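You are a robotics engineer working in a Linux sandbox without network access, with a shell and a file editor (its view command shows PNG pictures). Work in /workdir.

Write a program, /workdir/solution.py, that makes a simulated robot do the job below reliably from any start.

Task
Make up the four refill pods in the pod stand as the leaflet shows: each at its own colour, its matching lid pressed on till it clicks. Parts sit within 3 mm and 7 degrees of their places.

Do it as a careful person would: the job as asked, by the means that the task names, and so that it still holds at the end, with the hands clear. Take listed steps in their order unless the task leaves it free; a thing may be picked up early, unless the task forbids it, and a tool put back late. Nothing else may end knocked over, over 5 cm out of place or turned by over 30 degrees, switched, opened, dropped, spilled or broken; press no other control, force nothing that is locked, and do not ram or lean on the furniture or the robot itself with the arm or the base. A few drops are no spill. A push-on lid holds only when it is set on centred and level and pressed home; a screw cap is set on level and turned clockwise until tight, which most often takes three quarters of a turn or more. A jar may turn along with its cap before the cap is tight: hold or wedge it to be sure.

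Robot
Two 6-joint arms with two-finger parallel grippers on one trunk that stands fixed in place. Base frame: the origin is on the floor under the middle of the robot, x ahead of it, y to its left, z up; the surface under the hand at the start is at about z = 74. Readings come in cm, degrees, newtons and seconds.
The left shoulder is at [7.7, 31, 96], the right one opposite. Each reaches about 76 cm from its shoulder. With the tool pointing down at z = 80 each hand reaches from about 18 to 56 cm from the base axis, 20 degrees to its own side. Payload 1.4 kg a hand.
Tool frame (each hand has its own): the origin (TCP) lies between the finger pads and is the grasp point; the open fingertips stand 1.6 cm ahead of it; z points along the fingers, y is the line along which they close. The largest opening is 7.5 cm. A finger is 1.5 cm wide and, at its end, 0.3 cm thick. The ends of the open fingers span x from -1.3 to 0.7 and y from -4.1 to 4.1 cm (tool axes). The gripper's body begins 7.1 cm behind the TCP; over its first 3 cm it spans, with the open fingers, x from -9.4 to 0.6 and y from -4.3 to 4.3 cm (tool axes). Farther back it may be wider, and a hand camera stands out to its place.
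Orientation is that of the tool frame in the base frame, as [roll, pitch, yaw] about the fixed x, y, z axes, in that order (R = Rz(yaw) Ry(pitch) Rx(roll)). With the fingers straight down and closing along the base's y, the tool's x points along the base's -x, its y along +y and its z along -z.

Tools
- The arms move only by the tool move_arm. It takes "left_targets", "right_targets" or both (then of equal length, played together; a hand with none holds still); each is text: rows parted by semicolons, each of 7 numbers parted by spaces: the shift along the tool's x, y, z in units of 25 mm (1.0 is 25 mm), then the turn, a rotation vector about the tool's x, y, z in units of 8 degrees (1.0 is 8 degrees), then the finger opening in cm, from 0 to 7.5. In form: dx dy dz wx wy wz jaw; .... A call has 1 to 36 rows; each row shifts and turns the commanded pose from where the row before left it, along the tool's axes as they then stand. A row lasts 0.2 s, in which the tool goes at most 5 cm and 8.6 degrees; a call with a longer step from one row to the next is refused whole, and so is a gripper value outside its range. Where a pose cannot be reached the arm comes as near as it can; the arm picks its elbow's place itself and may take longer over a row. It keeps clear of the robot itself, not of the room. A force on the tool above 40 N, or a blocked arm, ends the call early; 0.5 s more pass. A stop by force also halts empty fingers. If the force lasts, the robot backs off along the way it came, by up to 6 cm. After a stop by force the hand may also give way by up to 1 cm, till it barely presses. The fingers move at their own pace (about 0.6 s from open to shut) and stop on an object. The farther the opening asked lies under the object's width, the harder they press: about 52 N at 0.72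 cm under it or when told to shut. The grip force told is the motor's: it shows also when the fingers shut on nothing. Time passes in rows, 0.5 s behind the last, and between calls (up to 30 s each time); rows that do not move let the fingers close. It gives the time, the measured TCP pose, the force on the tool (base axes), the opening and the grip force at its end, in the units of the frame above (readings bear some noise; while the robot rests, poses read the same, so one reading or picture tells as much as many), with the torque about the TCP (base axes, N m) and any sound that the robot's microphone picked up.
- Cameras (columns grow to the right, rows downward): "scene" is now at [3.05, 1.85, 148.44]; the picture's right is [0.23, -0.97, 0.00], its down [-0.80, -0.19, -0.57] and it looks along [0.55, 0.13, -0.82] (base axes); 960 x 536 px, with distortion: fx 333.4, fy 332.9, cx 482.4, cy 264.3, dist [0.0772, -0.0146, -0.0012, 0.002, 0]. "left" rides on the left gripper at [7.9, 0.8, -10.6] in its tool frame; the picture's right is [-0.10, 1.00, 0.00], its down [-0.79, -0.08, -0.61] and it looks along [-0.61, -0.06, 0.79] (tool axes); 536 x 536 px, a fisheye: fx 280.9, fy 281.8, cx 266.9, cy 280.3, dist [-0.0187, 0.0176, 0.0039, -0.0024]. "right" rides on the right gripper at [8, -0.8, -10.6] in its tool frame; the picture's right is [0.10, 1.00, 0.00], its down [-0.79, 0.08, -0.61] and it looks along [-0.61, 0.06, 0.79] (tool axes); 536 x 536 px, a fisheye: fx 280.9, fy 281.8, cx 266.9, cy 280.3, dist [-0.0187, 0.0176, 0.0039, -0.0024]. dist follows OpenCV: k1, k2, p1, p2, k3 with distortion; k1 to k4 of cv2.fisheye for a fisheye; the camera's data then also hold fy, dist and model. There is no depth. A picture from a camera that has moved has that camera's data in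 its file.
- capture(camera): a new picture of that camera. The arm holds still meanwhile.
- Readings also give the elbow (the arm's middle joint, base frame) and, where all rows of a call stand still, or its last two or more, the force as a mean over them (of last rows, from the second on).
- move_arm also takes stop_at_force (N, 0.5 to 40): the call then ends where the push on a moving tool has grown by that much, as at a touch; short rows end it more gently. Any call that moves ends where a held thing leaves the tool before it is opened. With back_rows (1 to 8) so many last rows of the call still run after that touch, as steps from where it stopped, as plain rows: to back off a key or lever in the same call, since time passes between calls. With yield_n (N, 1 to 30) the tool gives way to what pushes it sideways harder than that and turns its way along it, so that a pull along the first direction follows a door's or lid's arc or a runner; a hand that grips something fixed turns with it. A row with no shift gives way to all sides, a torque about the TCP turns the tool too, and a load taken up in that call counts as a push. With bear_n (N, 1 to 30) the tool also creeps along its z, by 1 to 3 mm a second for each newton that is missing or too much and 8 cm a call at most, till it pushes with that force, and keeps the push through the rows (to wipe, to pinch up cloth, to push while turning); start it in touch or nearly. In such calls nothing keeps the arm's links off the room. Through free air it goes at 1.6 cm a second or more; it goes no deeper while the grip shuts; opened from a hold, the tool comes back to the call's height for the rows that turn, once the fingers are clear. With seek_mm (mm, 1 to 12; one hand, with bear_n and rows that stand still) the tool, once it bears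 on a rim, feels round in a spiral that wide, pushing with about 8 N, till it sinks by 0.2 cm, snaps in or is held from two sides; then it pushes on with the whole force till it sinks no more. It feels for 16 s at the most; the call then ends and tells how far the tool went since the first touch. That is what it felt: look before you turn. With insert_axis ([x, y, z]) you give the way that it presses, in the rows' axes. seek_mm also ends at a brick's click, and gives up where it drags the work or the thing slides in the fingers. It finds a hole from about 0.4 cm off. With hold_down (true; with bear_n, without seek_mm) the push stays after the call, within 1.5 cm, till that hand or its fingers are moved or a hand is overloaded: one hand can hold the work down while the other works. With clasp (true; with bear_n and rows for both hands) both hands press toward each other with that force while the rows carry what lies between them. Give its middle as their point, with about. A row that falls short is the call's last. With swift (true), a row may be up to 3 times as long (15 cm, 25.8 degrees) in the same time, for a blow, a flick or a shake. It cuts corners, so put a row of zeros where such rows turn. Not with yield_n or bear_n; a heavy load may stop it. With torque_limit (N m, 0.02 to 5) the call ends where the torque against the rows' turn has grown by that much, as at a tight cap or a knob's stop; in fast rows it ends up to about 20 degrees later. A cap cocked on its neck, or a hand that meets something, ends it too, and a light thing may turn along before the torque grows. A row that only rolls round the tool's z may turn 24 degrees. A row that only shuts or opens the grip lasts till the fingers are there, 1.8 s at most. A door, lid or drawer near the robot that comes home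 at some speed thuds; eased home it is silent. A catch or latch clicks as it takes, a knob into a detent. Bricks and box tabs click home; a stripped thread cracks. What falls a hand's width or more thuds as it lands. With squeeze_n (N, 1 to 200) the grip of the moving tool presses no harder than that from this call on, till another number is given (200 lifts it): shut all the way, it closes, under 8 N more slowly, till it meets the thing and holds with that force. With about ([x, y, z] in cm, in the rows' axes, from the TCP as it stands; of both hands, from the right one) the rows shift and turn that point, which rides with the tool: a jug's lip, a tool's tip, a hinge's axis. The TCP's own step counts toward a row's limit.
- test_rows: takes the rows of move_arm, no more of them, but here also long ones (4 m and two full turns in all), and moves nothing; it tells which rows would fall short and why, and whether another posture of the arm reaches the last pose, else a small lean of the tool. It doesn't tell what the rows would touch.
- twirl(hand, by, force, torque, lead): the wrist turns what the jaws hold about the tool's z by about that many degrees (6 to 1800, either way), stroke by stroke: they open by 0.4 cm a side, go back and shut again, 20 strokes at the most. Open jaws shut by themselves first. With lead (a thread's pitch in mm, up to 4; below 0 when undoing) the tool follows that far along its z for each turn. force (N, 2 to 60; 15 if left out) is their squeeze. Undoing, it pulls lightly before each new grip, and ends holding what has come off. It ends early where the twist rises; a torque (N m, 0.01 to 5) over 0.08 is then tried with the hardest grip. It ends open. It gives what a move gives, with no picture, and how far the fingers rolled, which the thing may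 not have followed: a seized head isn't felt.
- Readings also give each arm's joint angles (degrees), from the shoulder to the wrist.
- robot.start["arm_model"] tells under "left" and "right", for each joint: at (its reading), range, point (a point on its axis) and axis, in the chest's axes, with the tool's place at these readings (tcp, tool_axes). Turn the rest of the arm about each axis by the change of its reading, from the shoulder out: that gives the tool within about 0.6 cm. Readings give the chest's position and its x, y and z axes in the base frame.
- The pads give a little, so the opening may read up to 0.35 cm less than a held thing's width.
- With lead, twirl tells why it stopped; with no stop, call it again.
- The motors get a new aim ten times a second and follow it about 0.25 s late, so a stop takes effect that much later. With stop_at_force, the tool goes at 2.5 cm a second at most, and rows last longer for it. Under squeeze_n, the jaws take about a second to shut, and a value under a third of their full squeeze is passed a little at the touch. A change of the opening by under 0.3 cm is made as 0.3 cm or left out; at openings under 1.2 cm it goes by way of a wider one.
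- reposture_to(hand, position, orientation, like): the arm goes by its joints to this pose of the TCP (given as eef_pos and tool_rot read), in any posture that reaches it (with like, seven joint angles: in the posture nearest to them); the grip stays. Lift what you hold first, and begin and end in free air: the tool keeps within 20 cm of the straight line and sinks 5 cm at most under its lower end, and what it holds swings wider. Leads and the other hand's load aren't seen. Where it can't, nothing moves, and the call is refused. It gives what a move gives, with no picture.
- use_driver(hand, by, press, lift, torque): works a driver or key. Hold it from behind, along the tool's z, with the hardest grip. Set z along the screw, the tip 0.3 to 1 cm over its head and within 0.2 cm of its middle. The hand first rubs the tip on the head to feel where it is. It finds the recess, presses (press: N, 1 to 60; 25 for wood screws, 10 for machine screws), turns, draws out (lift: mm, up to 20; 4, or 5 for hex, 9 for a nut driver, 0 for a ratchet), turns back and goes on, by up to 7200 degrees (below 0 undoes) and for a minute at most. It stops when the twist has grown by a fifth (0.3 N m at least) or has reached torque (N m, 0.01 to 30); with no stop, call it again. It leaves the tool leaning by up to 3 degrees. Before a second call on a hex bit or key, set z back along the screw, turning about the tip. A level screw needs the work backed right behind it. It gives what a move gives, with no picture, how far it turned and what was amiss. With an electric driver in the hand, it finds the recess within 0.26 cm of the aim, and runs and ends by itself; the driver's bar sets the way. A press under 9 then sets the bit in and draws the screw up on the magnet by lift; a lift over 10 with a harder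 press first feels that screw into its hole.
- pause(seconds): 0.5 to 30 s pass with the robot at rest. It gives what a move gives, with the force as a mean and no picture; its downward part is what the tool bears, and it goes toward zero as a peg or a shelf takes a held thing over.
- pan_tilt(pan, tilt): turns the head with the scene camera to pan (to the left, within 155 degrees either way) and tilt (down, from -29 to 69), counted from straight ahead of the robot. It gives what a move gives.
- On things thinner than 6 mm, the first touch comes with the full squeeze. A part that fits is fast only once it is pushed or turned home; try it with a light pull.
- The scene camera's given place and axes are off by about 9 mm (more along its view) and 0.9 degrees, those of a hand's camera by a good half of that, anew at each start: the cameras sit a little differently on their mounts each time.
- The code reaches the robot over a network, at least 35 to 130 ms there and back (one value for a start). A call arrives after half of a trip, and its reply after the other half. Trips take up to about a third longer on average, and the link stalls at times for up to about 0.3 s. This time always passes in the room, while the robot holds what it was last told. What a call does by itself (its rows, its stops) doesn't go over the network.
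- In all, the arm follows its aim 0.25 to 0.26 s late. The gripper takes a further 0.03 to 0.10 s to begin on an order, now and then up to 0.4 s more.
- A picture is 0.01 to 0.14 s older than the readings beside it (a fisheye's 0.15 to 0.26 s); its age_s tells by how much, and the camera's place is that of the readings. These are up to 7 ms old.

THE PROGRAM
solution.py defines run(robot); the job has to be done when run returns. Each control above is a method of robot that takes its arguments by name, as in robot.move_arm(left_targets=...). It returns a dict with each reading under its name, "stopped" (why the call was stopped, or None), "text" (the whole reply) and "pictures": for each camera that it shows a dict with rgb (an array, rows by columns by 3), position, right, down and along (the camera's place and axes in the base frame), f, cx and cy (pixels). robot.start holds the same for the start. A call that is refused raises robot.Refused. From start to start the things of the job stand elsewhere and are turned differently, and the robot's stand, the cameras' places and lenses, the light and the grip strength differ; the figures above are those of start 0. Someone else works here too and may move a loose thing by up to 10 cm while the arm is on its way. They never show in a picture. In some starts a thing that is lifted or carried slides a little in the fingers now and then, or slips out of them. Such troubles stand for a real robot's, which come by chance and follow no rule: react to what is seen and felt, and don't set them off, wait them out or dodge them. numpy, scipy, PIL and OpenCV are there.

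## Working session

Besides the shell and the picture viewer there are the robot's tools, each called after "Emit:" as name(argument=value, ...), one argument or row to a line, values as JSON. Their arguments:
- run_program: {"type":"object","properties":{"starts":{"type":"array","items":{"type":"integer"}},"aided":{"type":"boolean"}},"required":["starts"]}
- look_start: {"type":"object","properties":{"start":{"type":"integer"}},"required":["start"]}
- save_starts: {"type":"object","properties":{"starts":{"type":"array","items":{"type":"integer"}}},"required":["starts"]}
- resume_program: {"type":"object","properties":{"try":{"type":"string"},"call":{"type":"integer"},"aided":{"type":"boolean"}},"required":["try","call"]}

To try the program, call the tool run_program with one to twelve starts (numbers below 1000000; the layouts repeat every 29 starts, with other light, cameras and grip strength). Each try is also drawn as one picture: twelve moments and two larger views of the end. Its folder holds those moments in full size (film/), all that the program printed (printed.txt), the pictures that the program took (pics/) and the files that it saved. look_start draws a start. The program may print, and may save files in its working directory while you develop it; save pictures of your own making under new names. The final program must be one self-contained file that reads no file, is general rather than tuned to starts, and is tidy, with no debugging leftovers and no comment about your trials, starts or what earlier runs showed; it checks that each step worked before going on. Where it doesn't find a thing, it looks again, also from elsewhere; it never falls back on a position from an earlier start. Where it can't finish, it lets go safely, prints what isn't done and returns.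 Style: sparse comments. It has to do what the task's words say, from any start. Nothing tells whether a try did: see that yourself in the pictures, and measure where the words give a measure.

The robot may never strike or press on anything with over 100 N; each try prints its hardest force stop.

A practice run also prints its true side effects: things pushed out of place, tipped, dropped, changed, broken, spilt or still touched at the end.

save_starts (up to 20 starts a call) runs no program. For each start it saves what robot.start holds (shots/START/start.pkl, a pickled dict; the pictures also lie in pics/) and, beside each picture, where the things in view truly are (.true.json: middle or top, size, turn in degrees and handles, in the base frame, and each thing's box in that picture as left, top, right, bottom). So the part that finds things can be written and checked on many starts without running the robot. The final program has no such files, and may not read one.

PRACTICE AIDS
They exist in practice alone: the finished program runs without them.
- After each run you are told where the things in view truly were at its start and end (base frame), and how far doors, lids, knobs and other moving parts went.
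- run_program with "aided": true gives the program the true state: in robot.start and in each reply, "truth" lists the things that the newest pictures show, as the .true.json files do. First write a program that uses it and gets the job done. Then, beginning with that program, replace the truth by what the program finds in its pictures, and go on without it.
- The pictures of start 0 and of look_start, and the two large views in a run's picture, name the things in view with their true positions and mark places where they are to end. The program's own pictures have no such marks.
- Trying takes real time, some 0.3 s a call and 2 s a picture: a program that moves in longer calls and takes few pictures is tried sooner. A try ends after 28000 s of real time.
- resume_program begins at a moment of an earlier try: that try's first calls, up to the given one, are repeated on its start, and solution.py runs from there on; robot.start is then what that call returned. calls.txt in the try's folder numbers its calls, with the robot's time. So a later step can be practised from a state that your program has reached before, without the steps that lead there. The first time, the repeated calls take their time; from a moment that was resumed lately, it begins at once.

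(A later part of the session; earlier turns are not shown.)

```bash
cd /workdir && sed -n 930,1300p solution.py
```

```text
        self.rest = view.world(view.pivot) - pos, view.rot @ self.lens[1].T @ rot.T


GRIP = np.array([-0.1, 0.0, 1.15])  # the point between the pads that a held part's axis runs through
TIP = np.array([0.58, 0.0, 1.6])  # the lowest corner of the fingertips
WIDTH = {'cup': 5.05, 'basket': 3.7, 'disc': 1.14, 'lid': 5.05}
TIP_HEIGHT = {'cup': 2.05, 'basket': 2.9, 'disc': 0.42, 'lid': 1.2}  # of the fingertips above the foot
ENTRY_Z = {'cup': 77.6, 'basket': 79.55, 'disc': 80.1, 'lid': 80.1}
TIP_FLOOR_Z = {'cup': 77.75, 'basket': 79.72, 'disc': 79.6, 'lid': 77.75}
TILTS = (-32 * DEG, 42 * DEG)  # how far a hand can lean just over the table
LID_TILTS = (-42 * DEG, 49 * DEG)  # the same, holding a lid on its side
TIPPING = {'cup': 24 * DEG, 'basket': 24 * DEG, 'disc': 85 * DEG, 'lid': 40 * DEG}  # from less, a part drops upright
RELEASE_PLAY = {'cup': 1.2, 'basket': 1.2, 'disc': 0.7, 'lid': 1.2}
SQUEEZE = 15
PARK = {'left': np.array([29.0, 42.0, 95.0]), 'right': np.array([29.0, -30.0, 95.0])}


class Trouble(Exception):
    """A step did not work; the hand is clear of things and the step may be tried afresh."""
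    weight = 1


class Bump(Trouble):
    """The hand has met something on its way."""
    weight = 3


class Hopeless(Trouble):
    """A step cannot work as long as things are as they are."""
    weight = 8


def above(pose, floor):
    """The pose, raised where need be to keep the fingertips over a floor."""
    return raised(pose, max(0.0, floor - (pose[0] + pose[1] @ TIP)[2]))


def grasp_pose(part, yaw, tilt, roll=0.0):
    """The hand's pose on a part; roll is about the axis of one that lies."""
    rot = turn(part.rot[:, 2] * roll) @ tool(yaw, tilt)
    if part.fallen:
        floor = part.top(-1) + 0.35 + abs(rot[2, 1]) * wide_opening(part) / 2
        return above((part.middle() - rot @ (GRIP - 0.2 * UP), rot), floor)
    point = part.world(UP * TIP_HEIGHT[part.kind]) + UP * (rot @ (GRIP - TIP))[2]
    return point - rot @ GRIP, rot


def upright_tilt(axis):
    """The hand's tilt that makes an axis, given in tool axes, point up."""
    return np.arctan2(-axis[0], -axis[2])


def wide_opening(part):
    return 2 * part.radius + 1.7 if part.fallen else WIDTH[part.kind] + 1.4


def raised(pose, height):
    return pose[0] + UP * height, pose[1]


def apart(pose, other):
    return np.linalg.norm(pose[0] - other[0]), np.linalg.norm(turn_of(pose[1] @ other[1].T))


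def clearance(pose, opening, things):
    """The least gap between a hand, with its camera, and the things."""
    fingers = Fingers(*pose, opening)
    outlines = [fingers.outline(side)[[7, 0, 1, 2, 3, 4, 5]] for side in (-1, 1)]
    points = np.vstack([np.linspace(a, b, 5) for outline in outlines for a, b in zip(outline, outline[1:])])
    points = fingers.world(np.vstack([points, np.linspace([-9.4, -4.3, -7.1], [-9.4, 4.3, -7.1], 4), [8.2, 0, -11.0]]))
    room = np.r_[np.zeros(len(points) - 1), 2.6]
    return min([np.min(thing.gap(points) - room) for thing in things], default=9.0)


class Job:
    def __init__(self, robot):
        self.arms = [Arm(robot, 'left', PARK['right'][1] + 9),
                     Arm(robot, 'right', wall_y(robot.start['pictures']['scene']))]
        self.active = self.arms[1]
        self.stand = None
        self.counts = dict.fromkeys(COLOURS, 0)
        self.closed = set()
        self.loose = []
        self.shunned = []  # things that stand for places where no part should be set down
        self.depots = []  # places where parts have been set down
        self.trying, self.balks = None, []  # place and heading of the grasp in hand, and of those that failed
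        self.lost_at, self.slipped = None, False
        self.vain_presses = dict.fromkeys(COLOURS, 0)

    # Seeing

    def things(self):
        return ([self.stand] if self.stand else []) + self.loose

    def look(self, arm):
        view = arm.look()
        self.furnish(view, arm)
        return view

    def furnish(self, view, arm):
        view.held = arm.held and arm.held.placed(*arm.pose())
        view.occluders = self.things() + [view.held] * bool(arm.held)

    def see_parts(self, arm, centre, span):
        """Looks at the loose parts around a place, and returns the view with those parts left out."""
        view = self.look(arm)
        found = view.find_parts({kind: self.lacking(kind) for kind in KINDS}, centre, span)
        if found:
            view.occluders = [thing for thing in view.occluders if thing not in self.loose] + found
            view.fit(found, (2.5, 1.5, 1.5))
            arm.learn(view)
        for part in found:
            if part.kind == 'basket':  # its rim mirrors the dark hand, so its size says little of its distance
                ray = part.world(part.pivot) - view.pos
                part.pos = part.pos - ray * part.moved[2] / ray[2]
        found = [part for part in found if part.match > 0.55]
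        self.loose = found + [old for old in self.loose if not any(
            flat_distance(old.pos, new.pos) < 3 or new.colour and str(new) == str(old) for new in found)]
        view.blank(self.loose + [part.placed(self.stand.pos, self.stand.rot) for part in self.stand.contents()])
        return view

    def lacking(self, kind):
        """The pods that have no part of this kind yet."""
        return [colour for colour in COLOURS if self.counts[colour] <= KINDS.index(kind)]

    def known(self, kind, colour, near=None):
        return [part for part in self.loose if part.kind == kind and part.colour in (None, colour)
                and (near is None or flat_distance(part.pos, near) < 2.5)]

    def see_fallen(self, arm, part):
        """How a part that seems to have fallen lies, judged from three sides; None where it is no such thing."""
        arm.jaw, scores = OPEN, 0
        for swing in (-50, 50, 0):
            place = part.base()
            self.survey(arm, *place[:2], z=86.0, swing=swing * DEG)
            view = self.see_parts(arm, place, 12)
            if self.known(part.kind, part.colour, place):
                return None
            part = view.find_fallen(part.kind, part.colour, place, 4) or part
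            fits = view.try_rests(part.kind, part.colour, part.middle())
            scores = scores + np.array([fit.match for fit in fits])
        return fits[scores.argmax()] if scores.max() > 3 * LEAST_SCORE[part.kind] else None

    def stand_fits(self, view, centre):
        """Ever wider attempts to fit the stand, until one is good."""
        fits = []
        if self.stand:
            guess = Stand(self.stand.pos, self.stand.yaw(), self.counts)
            guess.slack[[0, 1, 5]] = 0.4, 0.4, 1.5 * DEG
            for span, reaches in ((0, ()), (1.0, ()), (2.5, (9, 7))):
                fits.append(view.match_stand(guess, span, reaches, known=True))
                if fits[-1][0].match > 0.78:
                    break
        if not any(stand.match > 0.65 for stand, _ in fits):
            place, yaw = view.find_stand(centre, 22)
            fits += [view.match_stand(Stand(place + along * heading(yaw), yaw + half, self.counts), 2.5, (12, 9, 7))
                     for half in (0, np.pi) for along in (0, -4, 4, -8, 8)]
        return fits

    def see_stand(self, arm):
        """Looks at the stand and returns the view, or None where the stand isn't found."""
        stand, view = max(self.stand_fits(self.look(arm), arm.pose()[0]), key=lambda fit: fit[0].match)
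        if stand.match < 0.55:
            return None
        self.stand = stand
        arm.learn(view)
        self.furnish(view, arm)
        return view

    def see_held(self, arm, view):
        """Measures how the part lies in the hand; it may have slid since it was taken."""
        fits = []
        for slid in (False, True):
            self.furnish(view, arm)
            part = view.held.doubt(0.4, 0.4, 6 * DEG) if slid else view.held.doubt(0.06, 0.06, 0.7 * DEG)
            if slid:
                view.slide(part, lattice(0.9, 0.06) @ view.rot.T)
            if part.kind == 'disc':
                view.spin_disc(part, lattice(0.15, 0.05) @ view.rot.T)
            view.fit([part], (6, 4) * slid + (3, 2, 1.5, 1.5), camera=False)
            fits.append(part)
            if part.match > 0.8:
                break
        part = fits[-1] if fits[-1].match > fits[0].match + 0.15 else fits[0]
        if part.match > 0.5:
            arm.held = part.relative_to(*arm.pose())
        self.furnish(view, arm)

    def seat(self, kind, colour):
        """A stand-in for a part in its seat, centred on what takes it."""
        pod = self.stand.pods[colour]
        place = self.stand.hole(colour) if kind == 'cup' else self.stand.world(pod[kind == 'disc'].pos)
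        return Part(kind, colour, [place[0], place[1], SEAT_Z[kind]], seated=True)

    def count(self, colour, change):
        self.counts[colour] += change
        self.stand = Stand(self.stand.pos, self.stand.yaw(), self.counts)

    def sits(self, view, colour):
        """Whether the last part of a pod is seen in its seat."""
        parts = [part.placed(self.stand.pos, self.stand.rot) for part in self.stand.pods[colour]]
        view.occluders = [self.stand.without(colour)] + parts + self.loose
        part = parts[-1].doubt(0.1, 0.1, 2 * DEG)
        if part.kind == 'disc':
            view.spin_disc(part, lattice(0.2, 0.05))
        view.fit([part], (3, 2, 1.5, 1.5), camera=False)
        play = 0.45 if part.kind == 'lid' else 0.3  # a lid is not yet pressed home
        return view.confirms(part) and part.lean() < 6 * DEG and abs(part.pos[2] - SEAT_Z[part.kind]) < play

    def survey(self, arm, x, y, z=93.0, swing=0.0):
        """Brings a camera over a place; a held part stays upright."""
        place = np.array([min(x, LEAFLET_X - 9), max(y, arm.right_bound + 14), z])
        self.use(arm)
        yaw = arm.bearing(place)
        rot = self.carrying(arm, place, yaw)[1] if arm.held else tool(yaw + swing, 12 * DEG)
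        while not arm.reaches(place, rot) and flat_distance(place, arm.points[0]) > 34:
            place = place - heading(yaw)
        self.travel(arm, (place, rot), within=5.0)
        return place + 3 * heading(yaw)

    def find_stand(self, arm):
        spots = [(41, 14), (36, 26), (36, 0), (48, 14), (30, 14), (44, 36), (40, -14)]
        for x, y in ([self.stand.pos[:2] - [4, 0]] if self.stand else []) + spots:
            self.survey(arm, x, y)
            if self.see_stand(arm):
                return
        raise Hopeless('the stand is not to be seen')

    def find(self, kind, colour):
        """The loose parts of a kind, or one that has fallen; where none is known, it looks all over the table."""
        spots = [(44, 48), (44, -19)][::1 if kind in ('cup', 'basket') else -1]
        spots += [(42, 24), (40, 2), (44, -36), (42, 62), (30, -20), (30, 20), (30, 48), (52, 12)]
        while self.lost_at or spots and not self.known(kind, colour):
            wanted = 1
            if self.lost_at and kind in ('basket', 'disc'):
                wanted = len(self.lacking(kind))
            spot, self.lost_at = self.lost_at or spots.pop(0), None
            arm = self.nearest_arms(spot)[0]
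            centre = self.survey(arm, *spot)
            view = self.see_parts(arm, centre, 20)
            fallen = len(self.known(kind, colour)) < wanted and view.find_fallen(kind, colour, centre, 20)
            fallen = fallen and self.see_fallen(self.nearest_arms(fallen.pos)[0], fallen)
            if fallen:
                return [fallen]
        return self.known(kind, colour)

    # Moving

    def nearest_arms(self, place):
        return sorted(self.arms, key=lambda arm: flat_distance(place, arm.points[0]))

    def use(self, arm):
        if arm is not self.active:
            self.park(self.active)
        self.active = arm

    def park(self, arm):
        self.travel(arm, (PARK[arm.side], tool(0, 0)))

    def move(self, arm, *poses, pace=3.0):
        """Moves a hand and notices when its part has slipped out."""
        stopped = arm.move(*poses, pace=pace)['stopped']
        if arm.held and ('left the tool' in str(stopped) or arm.opening < WIDTH[arm.held.kind] / 2):
            part, arm.held = arm.held, None
            self.lost_at, self.slipped, self.trying = tuple(arm.pose()[0][:2]), True, None
            arm.move((arm.pose()[0] + 4 * UP, None))
            arm.jaw = OPEN
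            raise Trouble(f'the {part} slipped out of the hand')
        if stopped:
            arm.move((arm.pose()[0] + 4 * UP, None), pace=1.5)
            raise Bump(f'the {arm.side} hand has met something')

    def travel(self, arm, goal, within=0.8):
        """Goes to a pose by a way that is clear of everything on the table."""
        for again in (False, True):
            start, poses = arm.pose(), []
            angle = apart(start, goal)[1]
            if flat_distance(start[0], goal[0]) > 1.5 or angle > 20 * DEG:
                way = np.linspace(start[0], goal[0], 20) * [1, 1, 0] + UP * TRAY_Z
                tops = [TRAY_Z + 3.8] + [thing.top() for thing in self.things() if thing.gap(way).min() < 12]
                hang = start[0][2] - arm.held.placed(*start).top(-1) + arm.held.fallen if arm.held else 0
                level = max(tops) + max(1.8, hang) + 1.0
                poses = [raised(pose, max(0.0, level - pose[0][2])) for pose in (start, goal)]
                if again or angle > 80 * DEG or max(start[1][2, 0], goal[1][2, 0]) > 0.15:
                    poses[1:1] = arm.swivel(*poses)[1:-1]
            self.move(arm, *poses, goal)
            if apart(arm.pose(), goal)[0] < within:
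                return
        raise Trouble(f'the {arm.side} hand did not get to its place')

    def settle(self, arm, pos, across, height=0.15):
        """Works off what the soft joints fall short by, and tells whether the hand got down to the place."""
        for _ in range(5):
            miss = arm.pose()[0] - pos
            if np.hypot(*miss[:2]) < across and abs(miss[2]) < height or arm.load() > 6 or miss[2] > 1.0:
                break
            self.move(arm, (arm.offset_aim(pos), None), pace=1.0)
        return arm.pose()[0][2] - pos[2] < max(0.3, height)

    def lower(self, arm, start, end):
        """Goes down in short steps, and tells whether nothing was in the way."""
        for goal in np.linspace(start, end, int((start[2] - end[2]) / 1.1) + 2)[1:]:
            self.move(arm, (goal, None), pace=0.6)
            if not self.settle(arm, goal, 0.3, 0.25):
                return False
        return True

    def back_off(self, arm, why):
        self.move(arm, (arm.pose()[0] + 4 * UP, None), pace=1.5)
        raise Trouble(why)

    # Planning

    def balk_cost(self, part, yaw):
        return 3 * sum(flat_distance(place, part.middle()) < 2 and abs(yaw - other) < 25 * DEG
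                       for place, other in self.balks)

    def others(self, part):
        """All things but a part, or the pod that it is in."""
        own = [colour for colour in COLOURS if flat_distance(self.stand.hole(colour), part.pos) < 1.5]
        return [thing for thing in self.loose if flat_distance(thing.pos, part.pos) > 1.5] + [self.stand.without(*own)]

    def best_yaw(self, arm, part, *tilts):
        """The cost and the heading of the best grasp of a part where it is, or None."""
        things = self.others(part)
        far = flat_distance(part.pos, arm.points[0]) > 45 and max(tilts) > 25 * DEG
        options = []
        for swing in (0, -15, 15, -30, 30, -45, 45, -60, 60, -80, 80)[:7 if far else 11]:
            yaw = arm.bearing(part.pos) + swing * DEG
            gap = min(clearance(grasp_pose(part, yaw, tilt), wide_opening(part), things) for tilt in tilts)
            if gap > 0.5 or not part.fallen:
                options.append((abs(swing) / 60 + 6 * max(0.0, 0.9 - gap) + self.balk_cost(part, yaw), yaw))
        return next(((cost, yaw) for cost, yaw in sorted(options)
                     if all(arm.can_work_at(grasp_pose(part, yaw, tilt)) for tilt in tilts)), None)

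    def righting_plan(self, arm, part):
        """Heading, tilt and roll of the grasp that lets the wrist turn a fallen part up the farthest."""
        bearing, axis = arm.bearing(part.pos), part.rot[:, 2]
        swings, rolls = np.arange(-90, 91, 15) * DEG, [0.0]
        if np.hypot(*axis[:2]) > 0.3:
            swing = (np.arctan2(axis[1], axis[0]) - bearing) % np.pi
            swings = [swing + half for half in (0, -np.pi) if abs(swing + half) < 110 * DEG]
            rolls = np.arange(-24, 25, 8) * DEG
        options = []
        for grasp in product(bearing + np.array(swings), np.linspace(*TILTS, 11), rolls):
            (yaw, tilt, roll), pose = grasp, grasp_pose(part, *grasp)
            need, gap = upright_tilt(axis @ pose[1]), clearance(pose, wide_opening(part), self.things())
            cost = abs(need - np.clip(need, *TILTS)) / (12 * DEG) + abs(yaw - bearing) + abs(tilt) + 10 * abs(roll)
            if gap > -0.8:
                options.append((cost + 6 * max(0.0, 0.7 - gap) + self.balk_cost(part, yaw), grasp))
        return next((grasp for _, grasp in sorted(options) if arm.can_work_at(grasp_pose(part, *grasp))), None)

    def plan(self, arm, part, goal, steepest=45 * DEG):
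        """The tilt and the heading with which an arm can take a part and set it down at a goal."""
        reach = max(flat_distance(place, arm.points[0]) for place in (part.pos, goal.pos))
        plans = []
        for tilt in np.arange(8 * DEG, steepest, 4 * DEG):
            if reach < 47 + 27 * np.sin(tilt) and len(plans) < 2:
                take = self.best_yaw(arm, part, tilt)
                put = take and self.best_yaw(arm, goal, tilt)
                if put:
                    plans.append((take[0] + put[0] + tilt / (12 * DEG), tilt, take[1]))
        return min(plans)[1:] if plans else None

    def free_spots(self, kind, arms):
        """Stand-ins for a part at places on the bare table, the handiest for these arms first."""
        spots = lattice(44, 2.0) + [36, 4, TABLE_Z]
        spots = spots[(np.abs(spots[:, 0] - 41) < 14) & (spots[:, 1] > max(arm.right_bound for arm in arms) + 10)
                      & np.all([thing.gap(spots) > 6 for thing in self.things() + self.shunned], 0)]
        reach = np.array([[flat_distance(spot, arm.points[0]) for spot in spots] for arm in arms])
        cost = np.abs(reach - 36).max(0) + 1.5 * np.abs(spots[:, 0] - 33)
```

```bash
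cd /workdir && sed -n 1300,1650p solution.py
```

```text
        cost = np.abs(reach - 36).max(0) + 1.5 * np.abs(spots[:, 0] - 33)
        return [Part(kind, None, spot) for spot in spots[cost.argsort()[:80]]]

    def best_spot(self, arm):
        """A spot for the held part and the heading to set it down with; a fallen one needs room for any tilt."""
        part = arm.held
        for spot in self.free_spots(part.kind, [arm] if part.fallen else self.arms):
            if part.fallen:
                lying = resting(part.kind, None, spot.pos, LYING[part.kind], 0.0)
                grasp = self.best_yaw(arm, lying, self.held_tilt(arm), *TILTS)
            else:
                grasp = self.best_yaw(arm, spot, self.held_tilt(arm))
            if grasp:
                return spot, grasp[1]
        raise Trouble('there is no free spot on the table')

    def held_tilt(self, arm):
        """The tilt that has the held part upright; one that can't be stood up in one go is laid on its side."""
        kind, tilt = arm.held.kind, upright_tilt(arm.held.rot[:, 2])
        if not arm.held.fallen:
            return tilt
        if abs(tilt - np.clip(tilt, *TILTS)) < TIPPING[kind]:
            return np.clip(tilt, *TILTS)
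        return np.clip(tilt - np.sign(tilt) * LYING[kind], *(LID_TILTS if kind == 'lid' else TILTS))

    def carrying(self, arm, place, yaw):
        """The hand's pose that has its part resting on a place, as upright as can be."""
        rot = tool(yaw, self.held_tilt(arm))
        if not arm.held.fallen:
            rot = turn(np.cross(rot @ arm.held.rot[:, 2], UP)) @ rot
        return place - arm.held.placed(np.zeros(3), rot).base(), rot

    # Handling

    def take(self, arm, part, tilt, yaw):
        kind = part.kind
        self.use(arm)
        arm.jaw = wide_opening(part)
        lift = part.height - TIP_HEIGHT[kind] + 2.0
        for _ in range(3):
            self.trying = part.middle(), yaw
            self.travel(arm, raised(grasp_pose(part, yaw, tilt), lift))
            self.loose.remove(part)
            self.see_parts(arm, part.pos, 12)
            part = next(iter(self.known(kind, part.colour, part.pos)), None)
            if part is None:
                raise Trouble(f'a {kind} has left its place')
            if clearance(grasp_pose(part, yaw, tilt), arm.jaw, self.others(part)) < 0.3:
                yaw = (self.best_yaw(arm, part, tilt) or (0, yaw))[1]
            pose = grasp_pose(part, yaw, tilt)
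            distance, angle = apart(raised(pose, lift), arm.pose())
            if distance < 1.0 and angle < 2 * DEG:
                break
        else:
            self.travel(arm, raised(pose, lift))
        self.grasp(arm, part, pose, lift)
        self.loose.remove(part)
        if part.pos[2] > TABLE_Z + 0.2 and all(flat_distance(part.pos, depot) > 6 for depot in self.depots):
            self.shunned.append(part)

    def take_fallen(self, part):
        for arm in self.nearest_arms(part.pos):
            grasp = self.righting_plan(arm, part)
            if grasp:
                break
        else:
            raise Hopeless(f'the fallen {part} cannot be taken')
        self.use(arm)
        arm.jaw = wide_opening(part)
        self.lost_at, self.trying = tuple(part.middle()[:2]), (part.middle(), grasp[0])
        self.travel(arm, raised(grasp_pose(part, *grasp), 5.0))
        view = self.see_parts(arm, part.middle(), 12)
        view.rate(part, lattice(0.7, 0.1))
        self.grasp(arm, part, grasp_pose(part, *grasp), 5.0)

    def hover_over(self, part, lift):
        """Brings an empty hand over a part in its seat; returns the arm, and the pose that grasps the part."""
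        for arm in [self.active] + self.arms:
            plan = self.plan(arm, part, part)
            if plan:
                self.use(arm)
                pose = above(grasp_pose(part, plan[1], plan[0]), TIP_FLOOR_Z[part.kind])
                arm.jaw = WIDTH[part.kind] + RELEASE_PLAY[part.kind]
                self.travel(arm, raised(pose, lift))
                return arm, pose
        raise Trouble(f'the {part} is out of reach')

    def retake(self, colour):
        """Takes the last part of a pod out again; as it may lie any way, it counts as fallen."""
        self.count(colour, -1)
        part = self.seat(KINDS[self.counts[colour]], colour)
        self.lost_at = tuple(part.pos[:2])
        arm, pose = self.hover_over(part, 5.0)
        part.fallen = True
        self.grasp(arm, part, pose, 5.0)

    def check_landing(self, kind, colour):
        """A part that slipped out over a pod may have dropped into it, well or askew."""
        self.slipped = False
        pods = [other for other in (COLOURS if kind in ('basket', 'disc') else [colour])
                if self.counts[other] == KINDS.index(kind) and flat_distance(self.stand.hole(other), self.lost_at) < 8]
        for other in sorted(pods, key=lambda other: flat_distance(self.stand.hole(other), self.lost_at)):
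            arm, _ = self.hover_over(self.seat(kind, other), 6.0)
            self.count(other, 1)
            if self.check(arm, other):
                self.lost_at = None
                return
            if self.attempt(self.retake, other) == 0:
                return

    def grasp(self, arm, part, pose, lift):
        """Goes down on a part from lift above the pose, and shuts the fingers on it."""
        jaw = arm.jaw
        arm.move(raised(pose, lift - 1.5), raised(pose, 0.5), pace=1.0)
        if self.settle(arm, pose[0] + 0.5 * UP, 0.3, 0.5):
            arm.move((pose[0], None), pace=1.0)
        if not self.settle(arm, pose[0], 0.12):
            self.back_off(arm, f'the fingers did not get round the {part}')
        arm.grip(0.0, squeeze_n=SQUEEZE)
        narrowest = 2 * min(PROFILE[part.kind])[0] - 0.35
        if arm.opening < narrowest if part.fallen else abs(arm.opening - WIDTH[part.kind] + 0.1) > 0.45:
            arm.grip(jaw)
            self.back_off(arm, f'the grasp of the {part} missed')
        self.trying = None
        arm.held = part.relative_to(*arm.pose())
        arm.held.seated = False
        arm.held.pos[1] -= arm.held.world(UP * TIP_HEIGHT[part.kind])[1]

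    def release(self, arm):
        part, arm.held = arm.held, None
        arm.grip(OPEN if part.fallen else WIDTH[part.kind] + RELEASE_PLAY[part.kind])
        arm.move((arm.pose()[0] + 3.7 * UP, None), pace=1.5)

    def set_down(self, arm):
        """Sets the held part down on a free spot of the table."""
        part = arm.held
        for _ in range(4):
            spot, yaw = self.best_spot(arm)
            self.shunned.append(spot)
            lookout = spot.pos + 11 * UP, tool(arm.bearing(spot.pos), 15 * DEG)
            self.travel(arm, lookout if part.fallen else self.carrying(arm, spot.pos + 5 * UP, yaw))
            view = self.look(arm)
            if not part.fallen:
                self.see_held(arm, view)
            if view.share('table', lattice(3.5, 0.25) + spot.pos) > 0.85:
                break
        else:
            raise Trouble('there is no free spot on the table')
        self.shunned.remove(spot)
        self.depots.append(spot.pos)
        pose = self.carrying(arm, spot.pos, yaw)
        if part.fallen:
            self.travel(arm, raised(pose, 4.0))
        self.move(arm, raised(pose, 0.8), pace=1.5)
        self.move(arm, (pose[0] - 0.05 * UP, None), pace=0.5)
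        self.release(arm)
        if part.fallen:
            self.lost_at = tuple(spot.pos[:2])
        else:
            self.loose.append(Part(part.kind, part.colour, spot.pos))

    def let_go(self, arm):
        """Puts the held part on a free spot or, failing that, gently on what is below it."""
        if arm.held:
            self.attempt(self.set_down, arm)
        if arm.held:
            pos, rot = arm.pose()
            self.lower(arm, pos, pos - UP * (arm.held.placed(pos, rot).top(-1) - TABLE_Z))
            self.release(arm)

    def insert(self, arm, colour):
        kind = arm.held.kind

        def at(z, beyond=0.0):
            place = self.seat(kind, colour).pos * [1, 1, 0] + UP * z + beyond * heading(grasp[1])
            return self.carrying(arm, place, grasp[1])

        hover = (ENTRY_Z[kind] + (1.5 if kind == 'lid' else 1.0), 0.0)
        asides = [(ENTRY_Z[kind] + up, beyond) for up, beyond in ((4.0, 3.2), (4.0, 2.0), (2.5, 2.0))]
        grasp, planned_for, lookout = None, None, hover
        for looks in range(5):
            if grasp is None or flat_distance(planned_for, self.stand.hole(colour)) > 2.5:
                planned_for = self.stand.hole(colour)
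                grasp = self.best_yaw(arm, self.seat(kind, colour), self.held_tilt(arm))
                if grasp is None:
                    return self.set_down(arm)
            self.travel(arm, at(*lookout))
            if looks:
                self.settle(arm, at(*lookout)[0], 0.15, 0.4)
            view = self.see_stand(arm)
            if view is None:
                self.find_stand(arm)
                continue
            self.see_held(arm, view)
            if self.stand.seen < 45 and lookout is hover:  # the part hides too much of the stand
                lookout = next((aside for aside in asides if arm.reaches(*at(*aside))), hover)
            distance, angle = apart(at(*lookout), arm.pose())
            if distance < 0.8 and angle < 3 * DEG and (looks or kind in ('cup', 'basket')):  # the others have less play
                break
        else:
            raise Trouble(f'the {arm.held} could not be lined up')
        arm.clicked, self.trying = False, (planned_for, grasp[1])
        entry, down = at(ENTRY_Z[kind] + 0.25), above(at(SEAT_Z[kind]), TIP_FLOOR_Z[kind])
        self.move(arm, *[at(*hover)] * (lookout is not hover), entry, pace=1.0)
        self.settle(arm, entry[0], 0.1 if kind == 'cup' else 0.06, 0.25)
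        if not self.lower(arm, entry[0], down[0]):
            self.back_off(arm, f'the {arm.held} did not go in')
        if kind == 'lid':
            self.see_held(arm, self.look(arm))
            if arm.held.placed(*arm.pose()).lean() > 6 * DEG:
                self.back_off(arm, f'the {arm.held} has caught on the rim')
        self.trying = None
        self.release(arm)
        self.count(colour, 1)
        if arm.clicked and kind == 'lid':
            self.closed.add(colour)
        elif not self.check(arm, colour):
            self.retake(colour)
            raise Trouble(f'the {kind} did not sit right')

    def check(self, arm, colour):
        """Whether the last part of a pod sits right, seen from here or else from higher up."""
        for _ in range(2):
            view = self.see_stand(arm)
            if view and self.sits(view, colour):
                return True
            pos, rot = arm.pose()
            arm.jaw = OPEN
            arm.move((pos + 3 * UP + 2 * rot[:, 1] - 2 * heading(arm.bearing(pos)), rot))
        return False

    def press(self, colour):
        """Presses a lid with the shut fingertips until it clicks."""
        lid = self.seat('lid', colour)
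        arm = self.active
        if flat_distance(arm.pose()[0], lid.pos) > 1.5:
            arm, _ = self.hover_over(lid, 3.7)
            if not self.check(arm, colour):
                self.retake(colour)
                raise Trouble('the lid did not sit right')
            lid = self.seat('lid', colour)
        rot = arm.pose()[1]
        touch = lid.world(UP * lid.height) - rot @ TIP
        arm.clicked = False
        arm.grip(0.0)
        arm.move((touch + 0.7 * UP, None), pace=1.0)
        self.settle(arm, touch + 0.7 * UP, 0.25, 0.5)
        step, depth = arm.pose()[0][2] - touch[2] + 0.5, 0.0
        while not arm.clicked and max(arm.load(), arm.force[2] - 3) < 30 and depth < 4.5:
            stopped = arm.move((arm.pose()[0] - step * UP, None), pace=0.3)['stopped']
            step, depth = 0.4 if arm.load() < 22 else 0.2, depth + step
            if stopped:
                break
        arm.move((arm.pose()[0] + (depth + 2.0) * UP, None), pace=1.5)
        if not arm.clicked:
            self.vain_presses[colour] += 1
            if self.vain_presses[colour] == 2:
                self.retake(colour)
            raise Trouble('the lid did not click')
        self.closed.add(colour)

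    def fetch(self, kind, colour):
        """Takes a part for a pod; where no arm can bring it there alone, it goes to a spot between the arms."""
        parts = self.find(kind, colour)
        if not parts:
            raise Hopeless(f'no {kind} is to be seen')
        if parts[0].fallen:
            return self.take_fallen(parts[0])
        seat = self.seat(kind, colour)
        arms, steepest = self.nearest_arms(seat.pos), 45 * DEG
        least = self.plan(arms[0], seat, seat)
        if least is None:
            raise Trouble('the pod is out of reach')
        if kind in ('disc', 'lid'):
            steepest = max(21 * DEG, least[0] + 5 * DEG)
        for arm in arms:
            for part in sorted(parts, key=lambda part: -flat_distance(part.pos, arm.points[0])):
                plan = self.plan(arm, part, seat, steepest)
                if plan:
                    return self.take(arm, part, *plan)
        part = min(parts, key=lambda part: flat_distance(part.pos, seat.pos))
        arm = self.nearest_arms(part.pos)[0]
        for spot in self.free_spots(kind, self.arms)[:8]:
            plan = self.plan(arm, part, spot)
            if plan:
                self.take(arm, part, *plan)
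                return self.set_down(arm)
        raise Trouble(f'the {part} is out of reach')

    # The job

    def done(self, kind, colour):
        return colour in self.closed if kind == 'lid' else self.counts[colour] > KINDS.index(kind)

    def attempt(self, action, *args):
        """Runs an action and returns the weight of its trouble, if any."""
        try:
            action(*args)
        except Exception as trouble:
            print(f'Trouble: {trouble}')
            self.balks += [self.trying] * bool(self.trying)
            self.trying = None
            return getattr(trouble, 'weight', 2)
        return 0

    def advance(self, kind, colour):
        arm = self.active
        if self.counts[colour] == len(KINDS):
            self.press(colour)
        elif self.slipped:
            self.check_landing(kind, colour)
        elif not arm.held:
            self.fetch(kind, colour)
        elif arm.held.fallen:
            self.set_down(arm)
        else:
            self.insert(arm, colour)

    def complete(self, kind, colour):
        """Does one step of the leaflet for one pod, trying afresh after each trouble."""
        troubles = 0
        for _ in range(20):
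            if self.done(kind, colour) or troubles >= Hopeless.weight:
                break
            troubles += self.attempt(self.advance, kind, colour)
        self.let_go(self.active)

    def work(self):
        self.find_stand(self.arms[0])
        tried = set()
        for kind in 2 * KINDS:  # a step that has failed gets further turns, once others have cleared the table
            for colour in 2 * sorted(COLOURS, key=lambda c: -flat_distance(self.stand.hole(c), self.arms[0].points[0])):
                state = kind, colour, sum(self.counts.values()) + len(self.closed)
                if self.counts[colour] >= KINDS.index(kind) and state not in tried:
                    tried.add(state)
                    self.attempt(self.complete, kind, colour)

    def finish(self):
        self.attempt(self.let_go, self.active)
        self.attempt(self.park, self.active)
        for colour in COLOURS:
            undone = ', '.join(kind for kind in KINDS if not self.done(kind, colour))
            print(f'{colour} pod: ' + (f'not done: {undone}' if undone else 'made up, lid clicked'))


def run(robot):
    job = Job(robot)
    job.attempt(job.work)
    job.finish()
```

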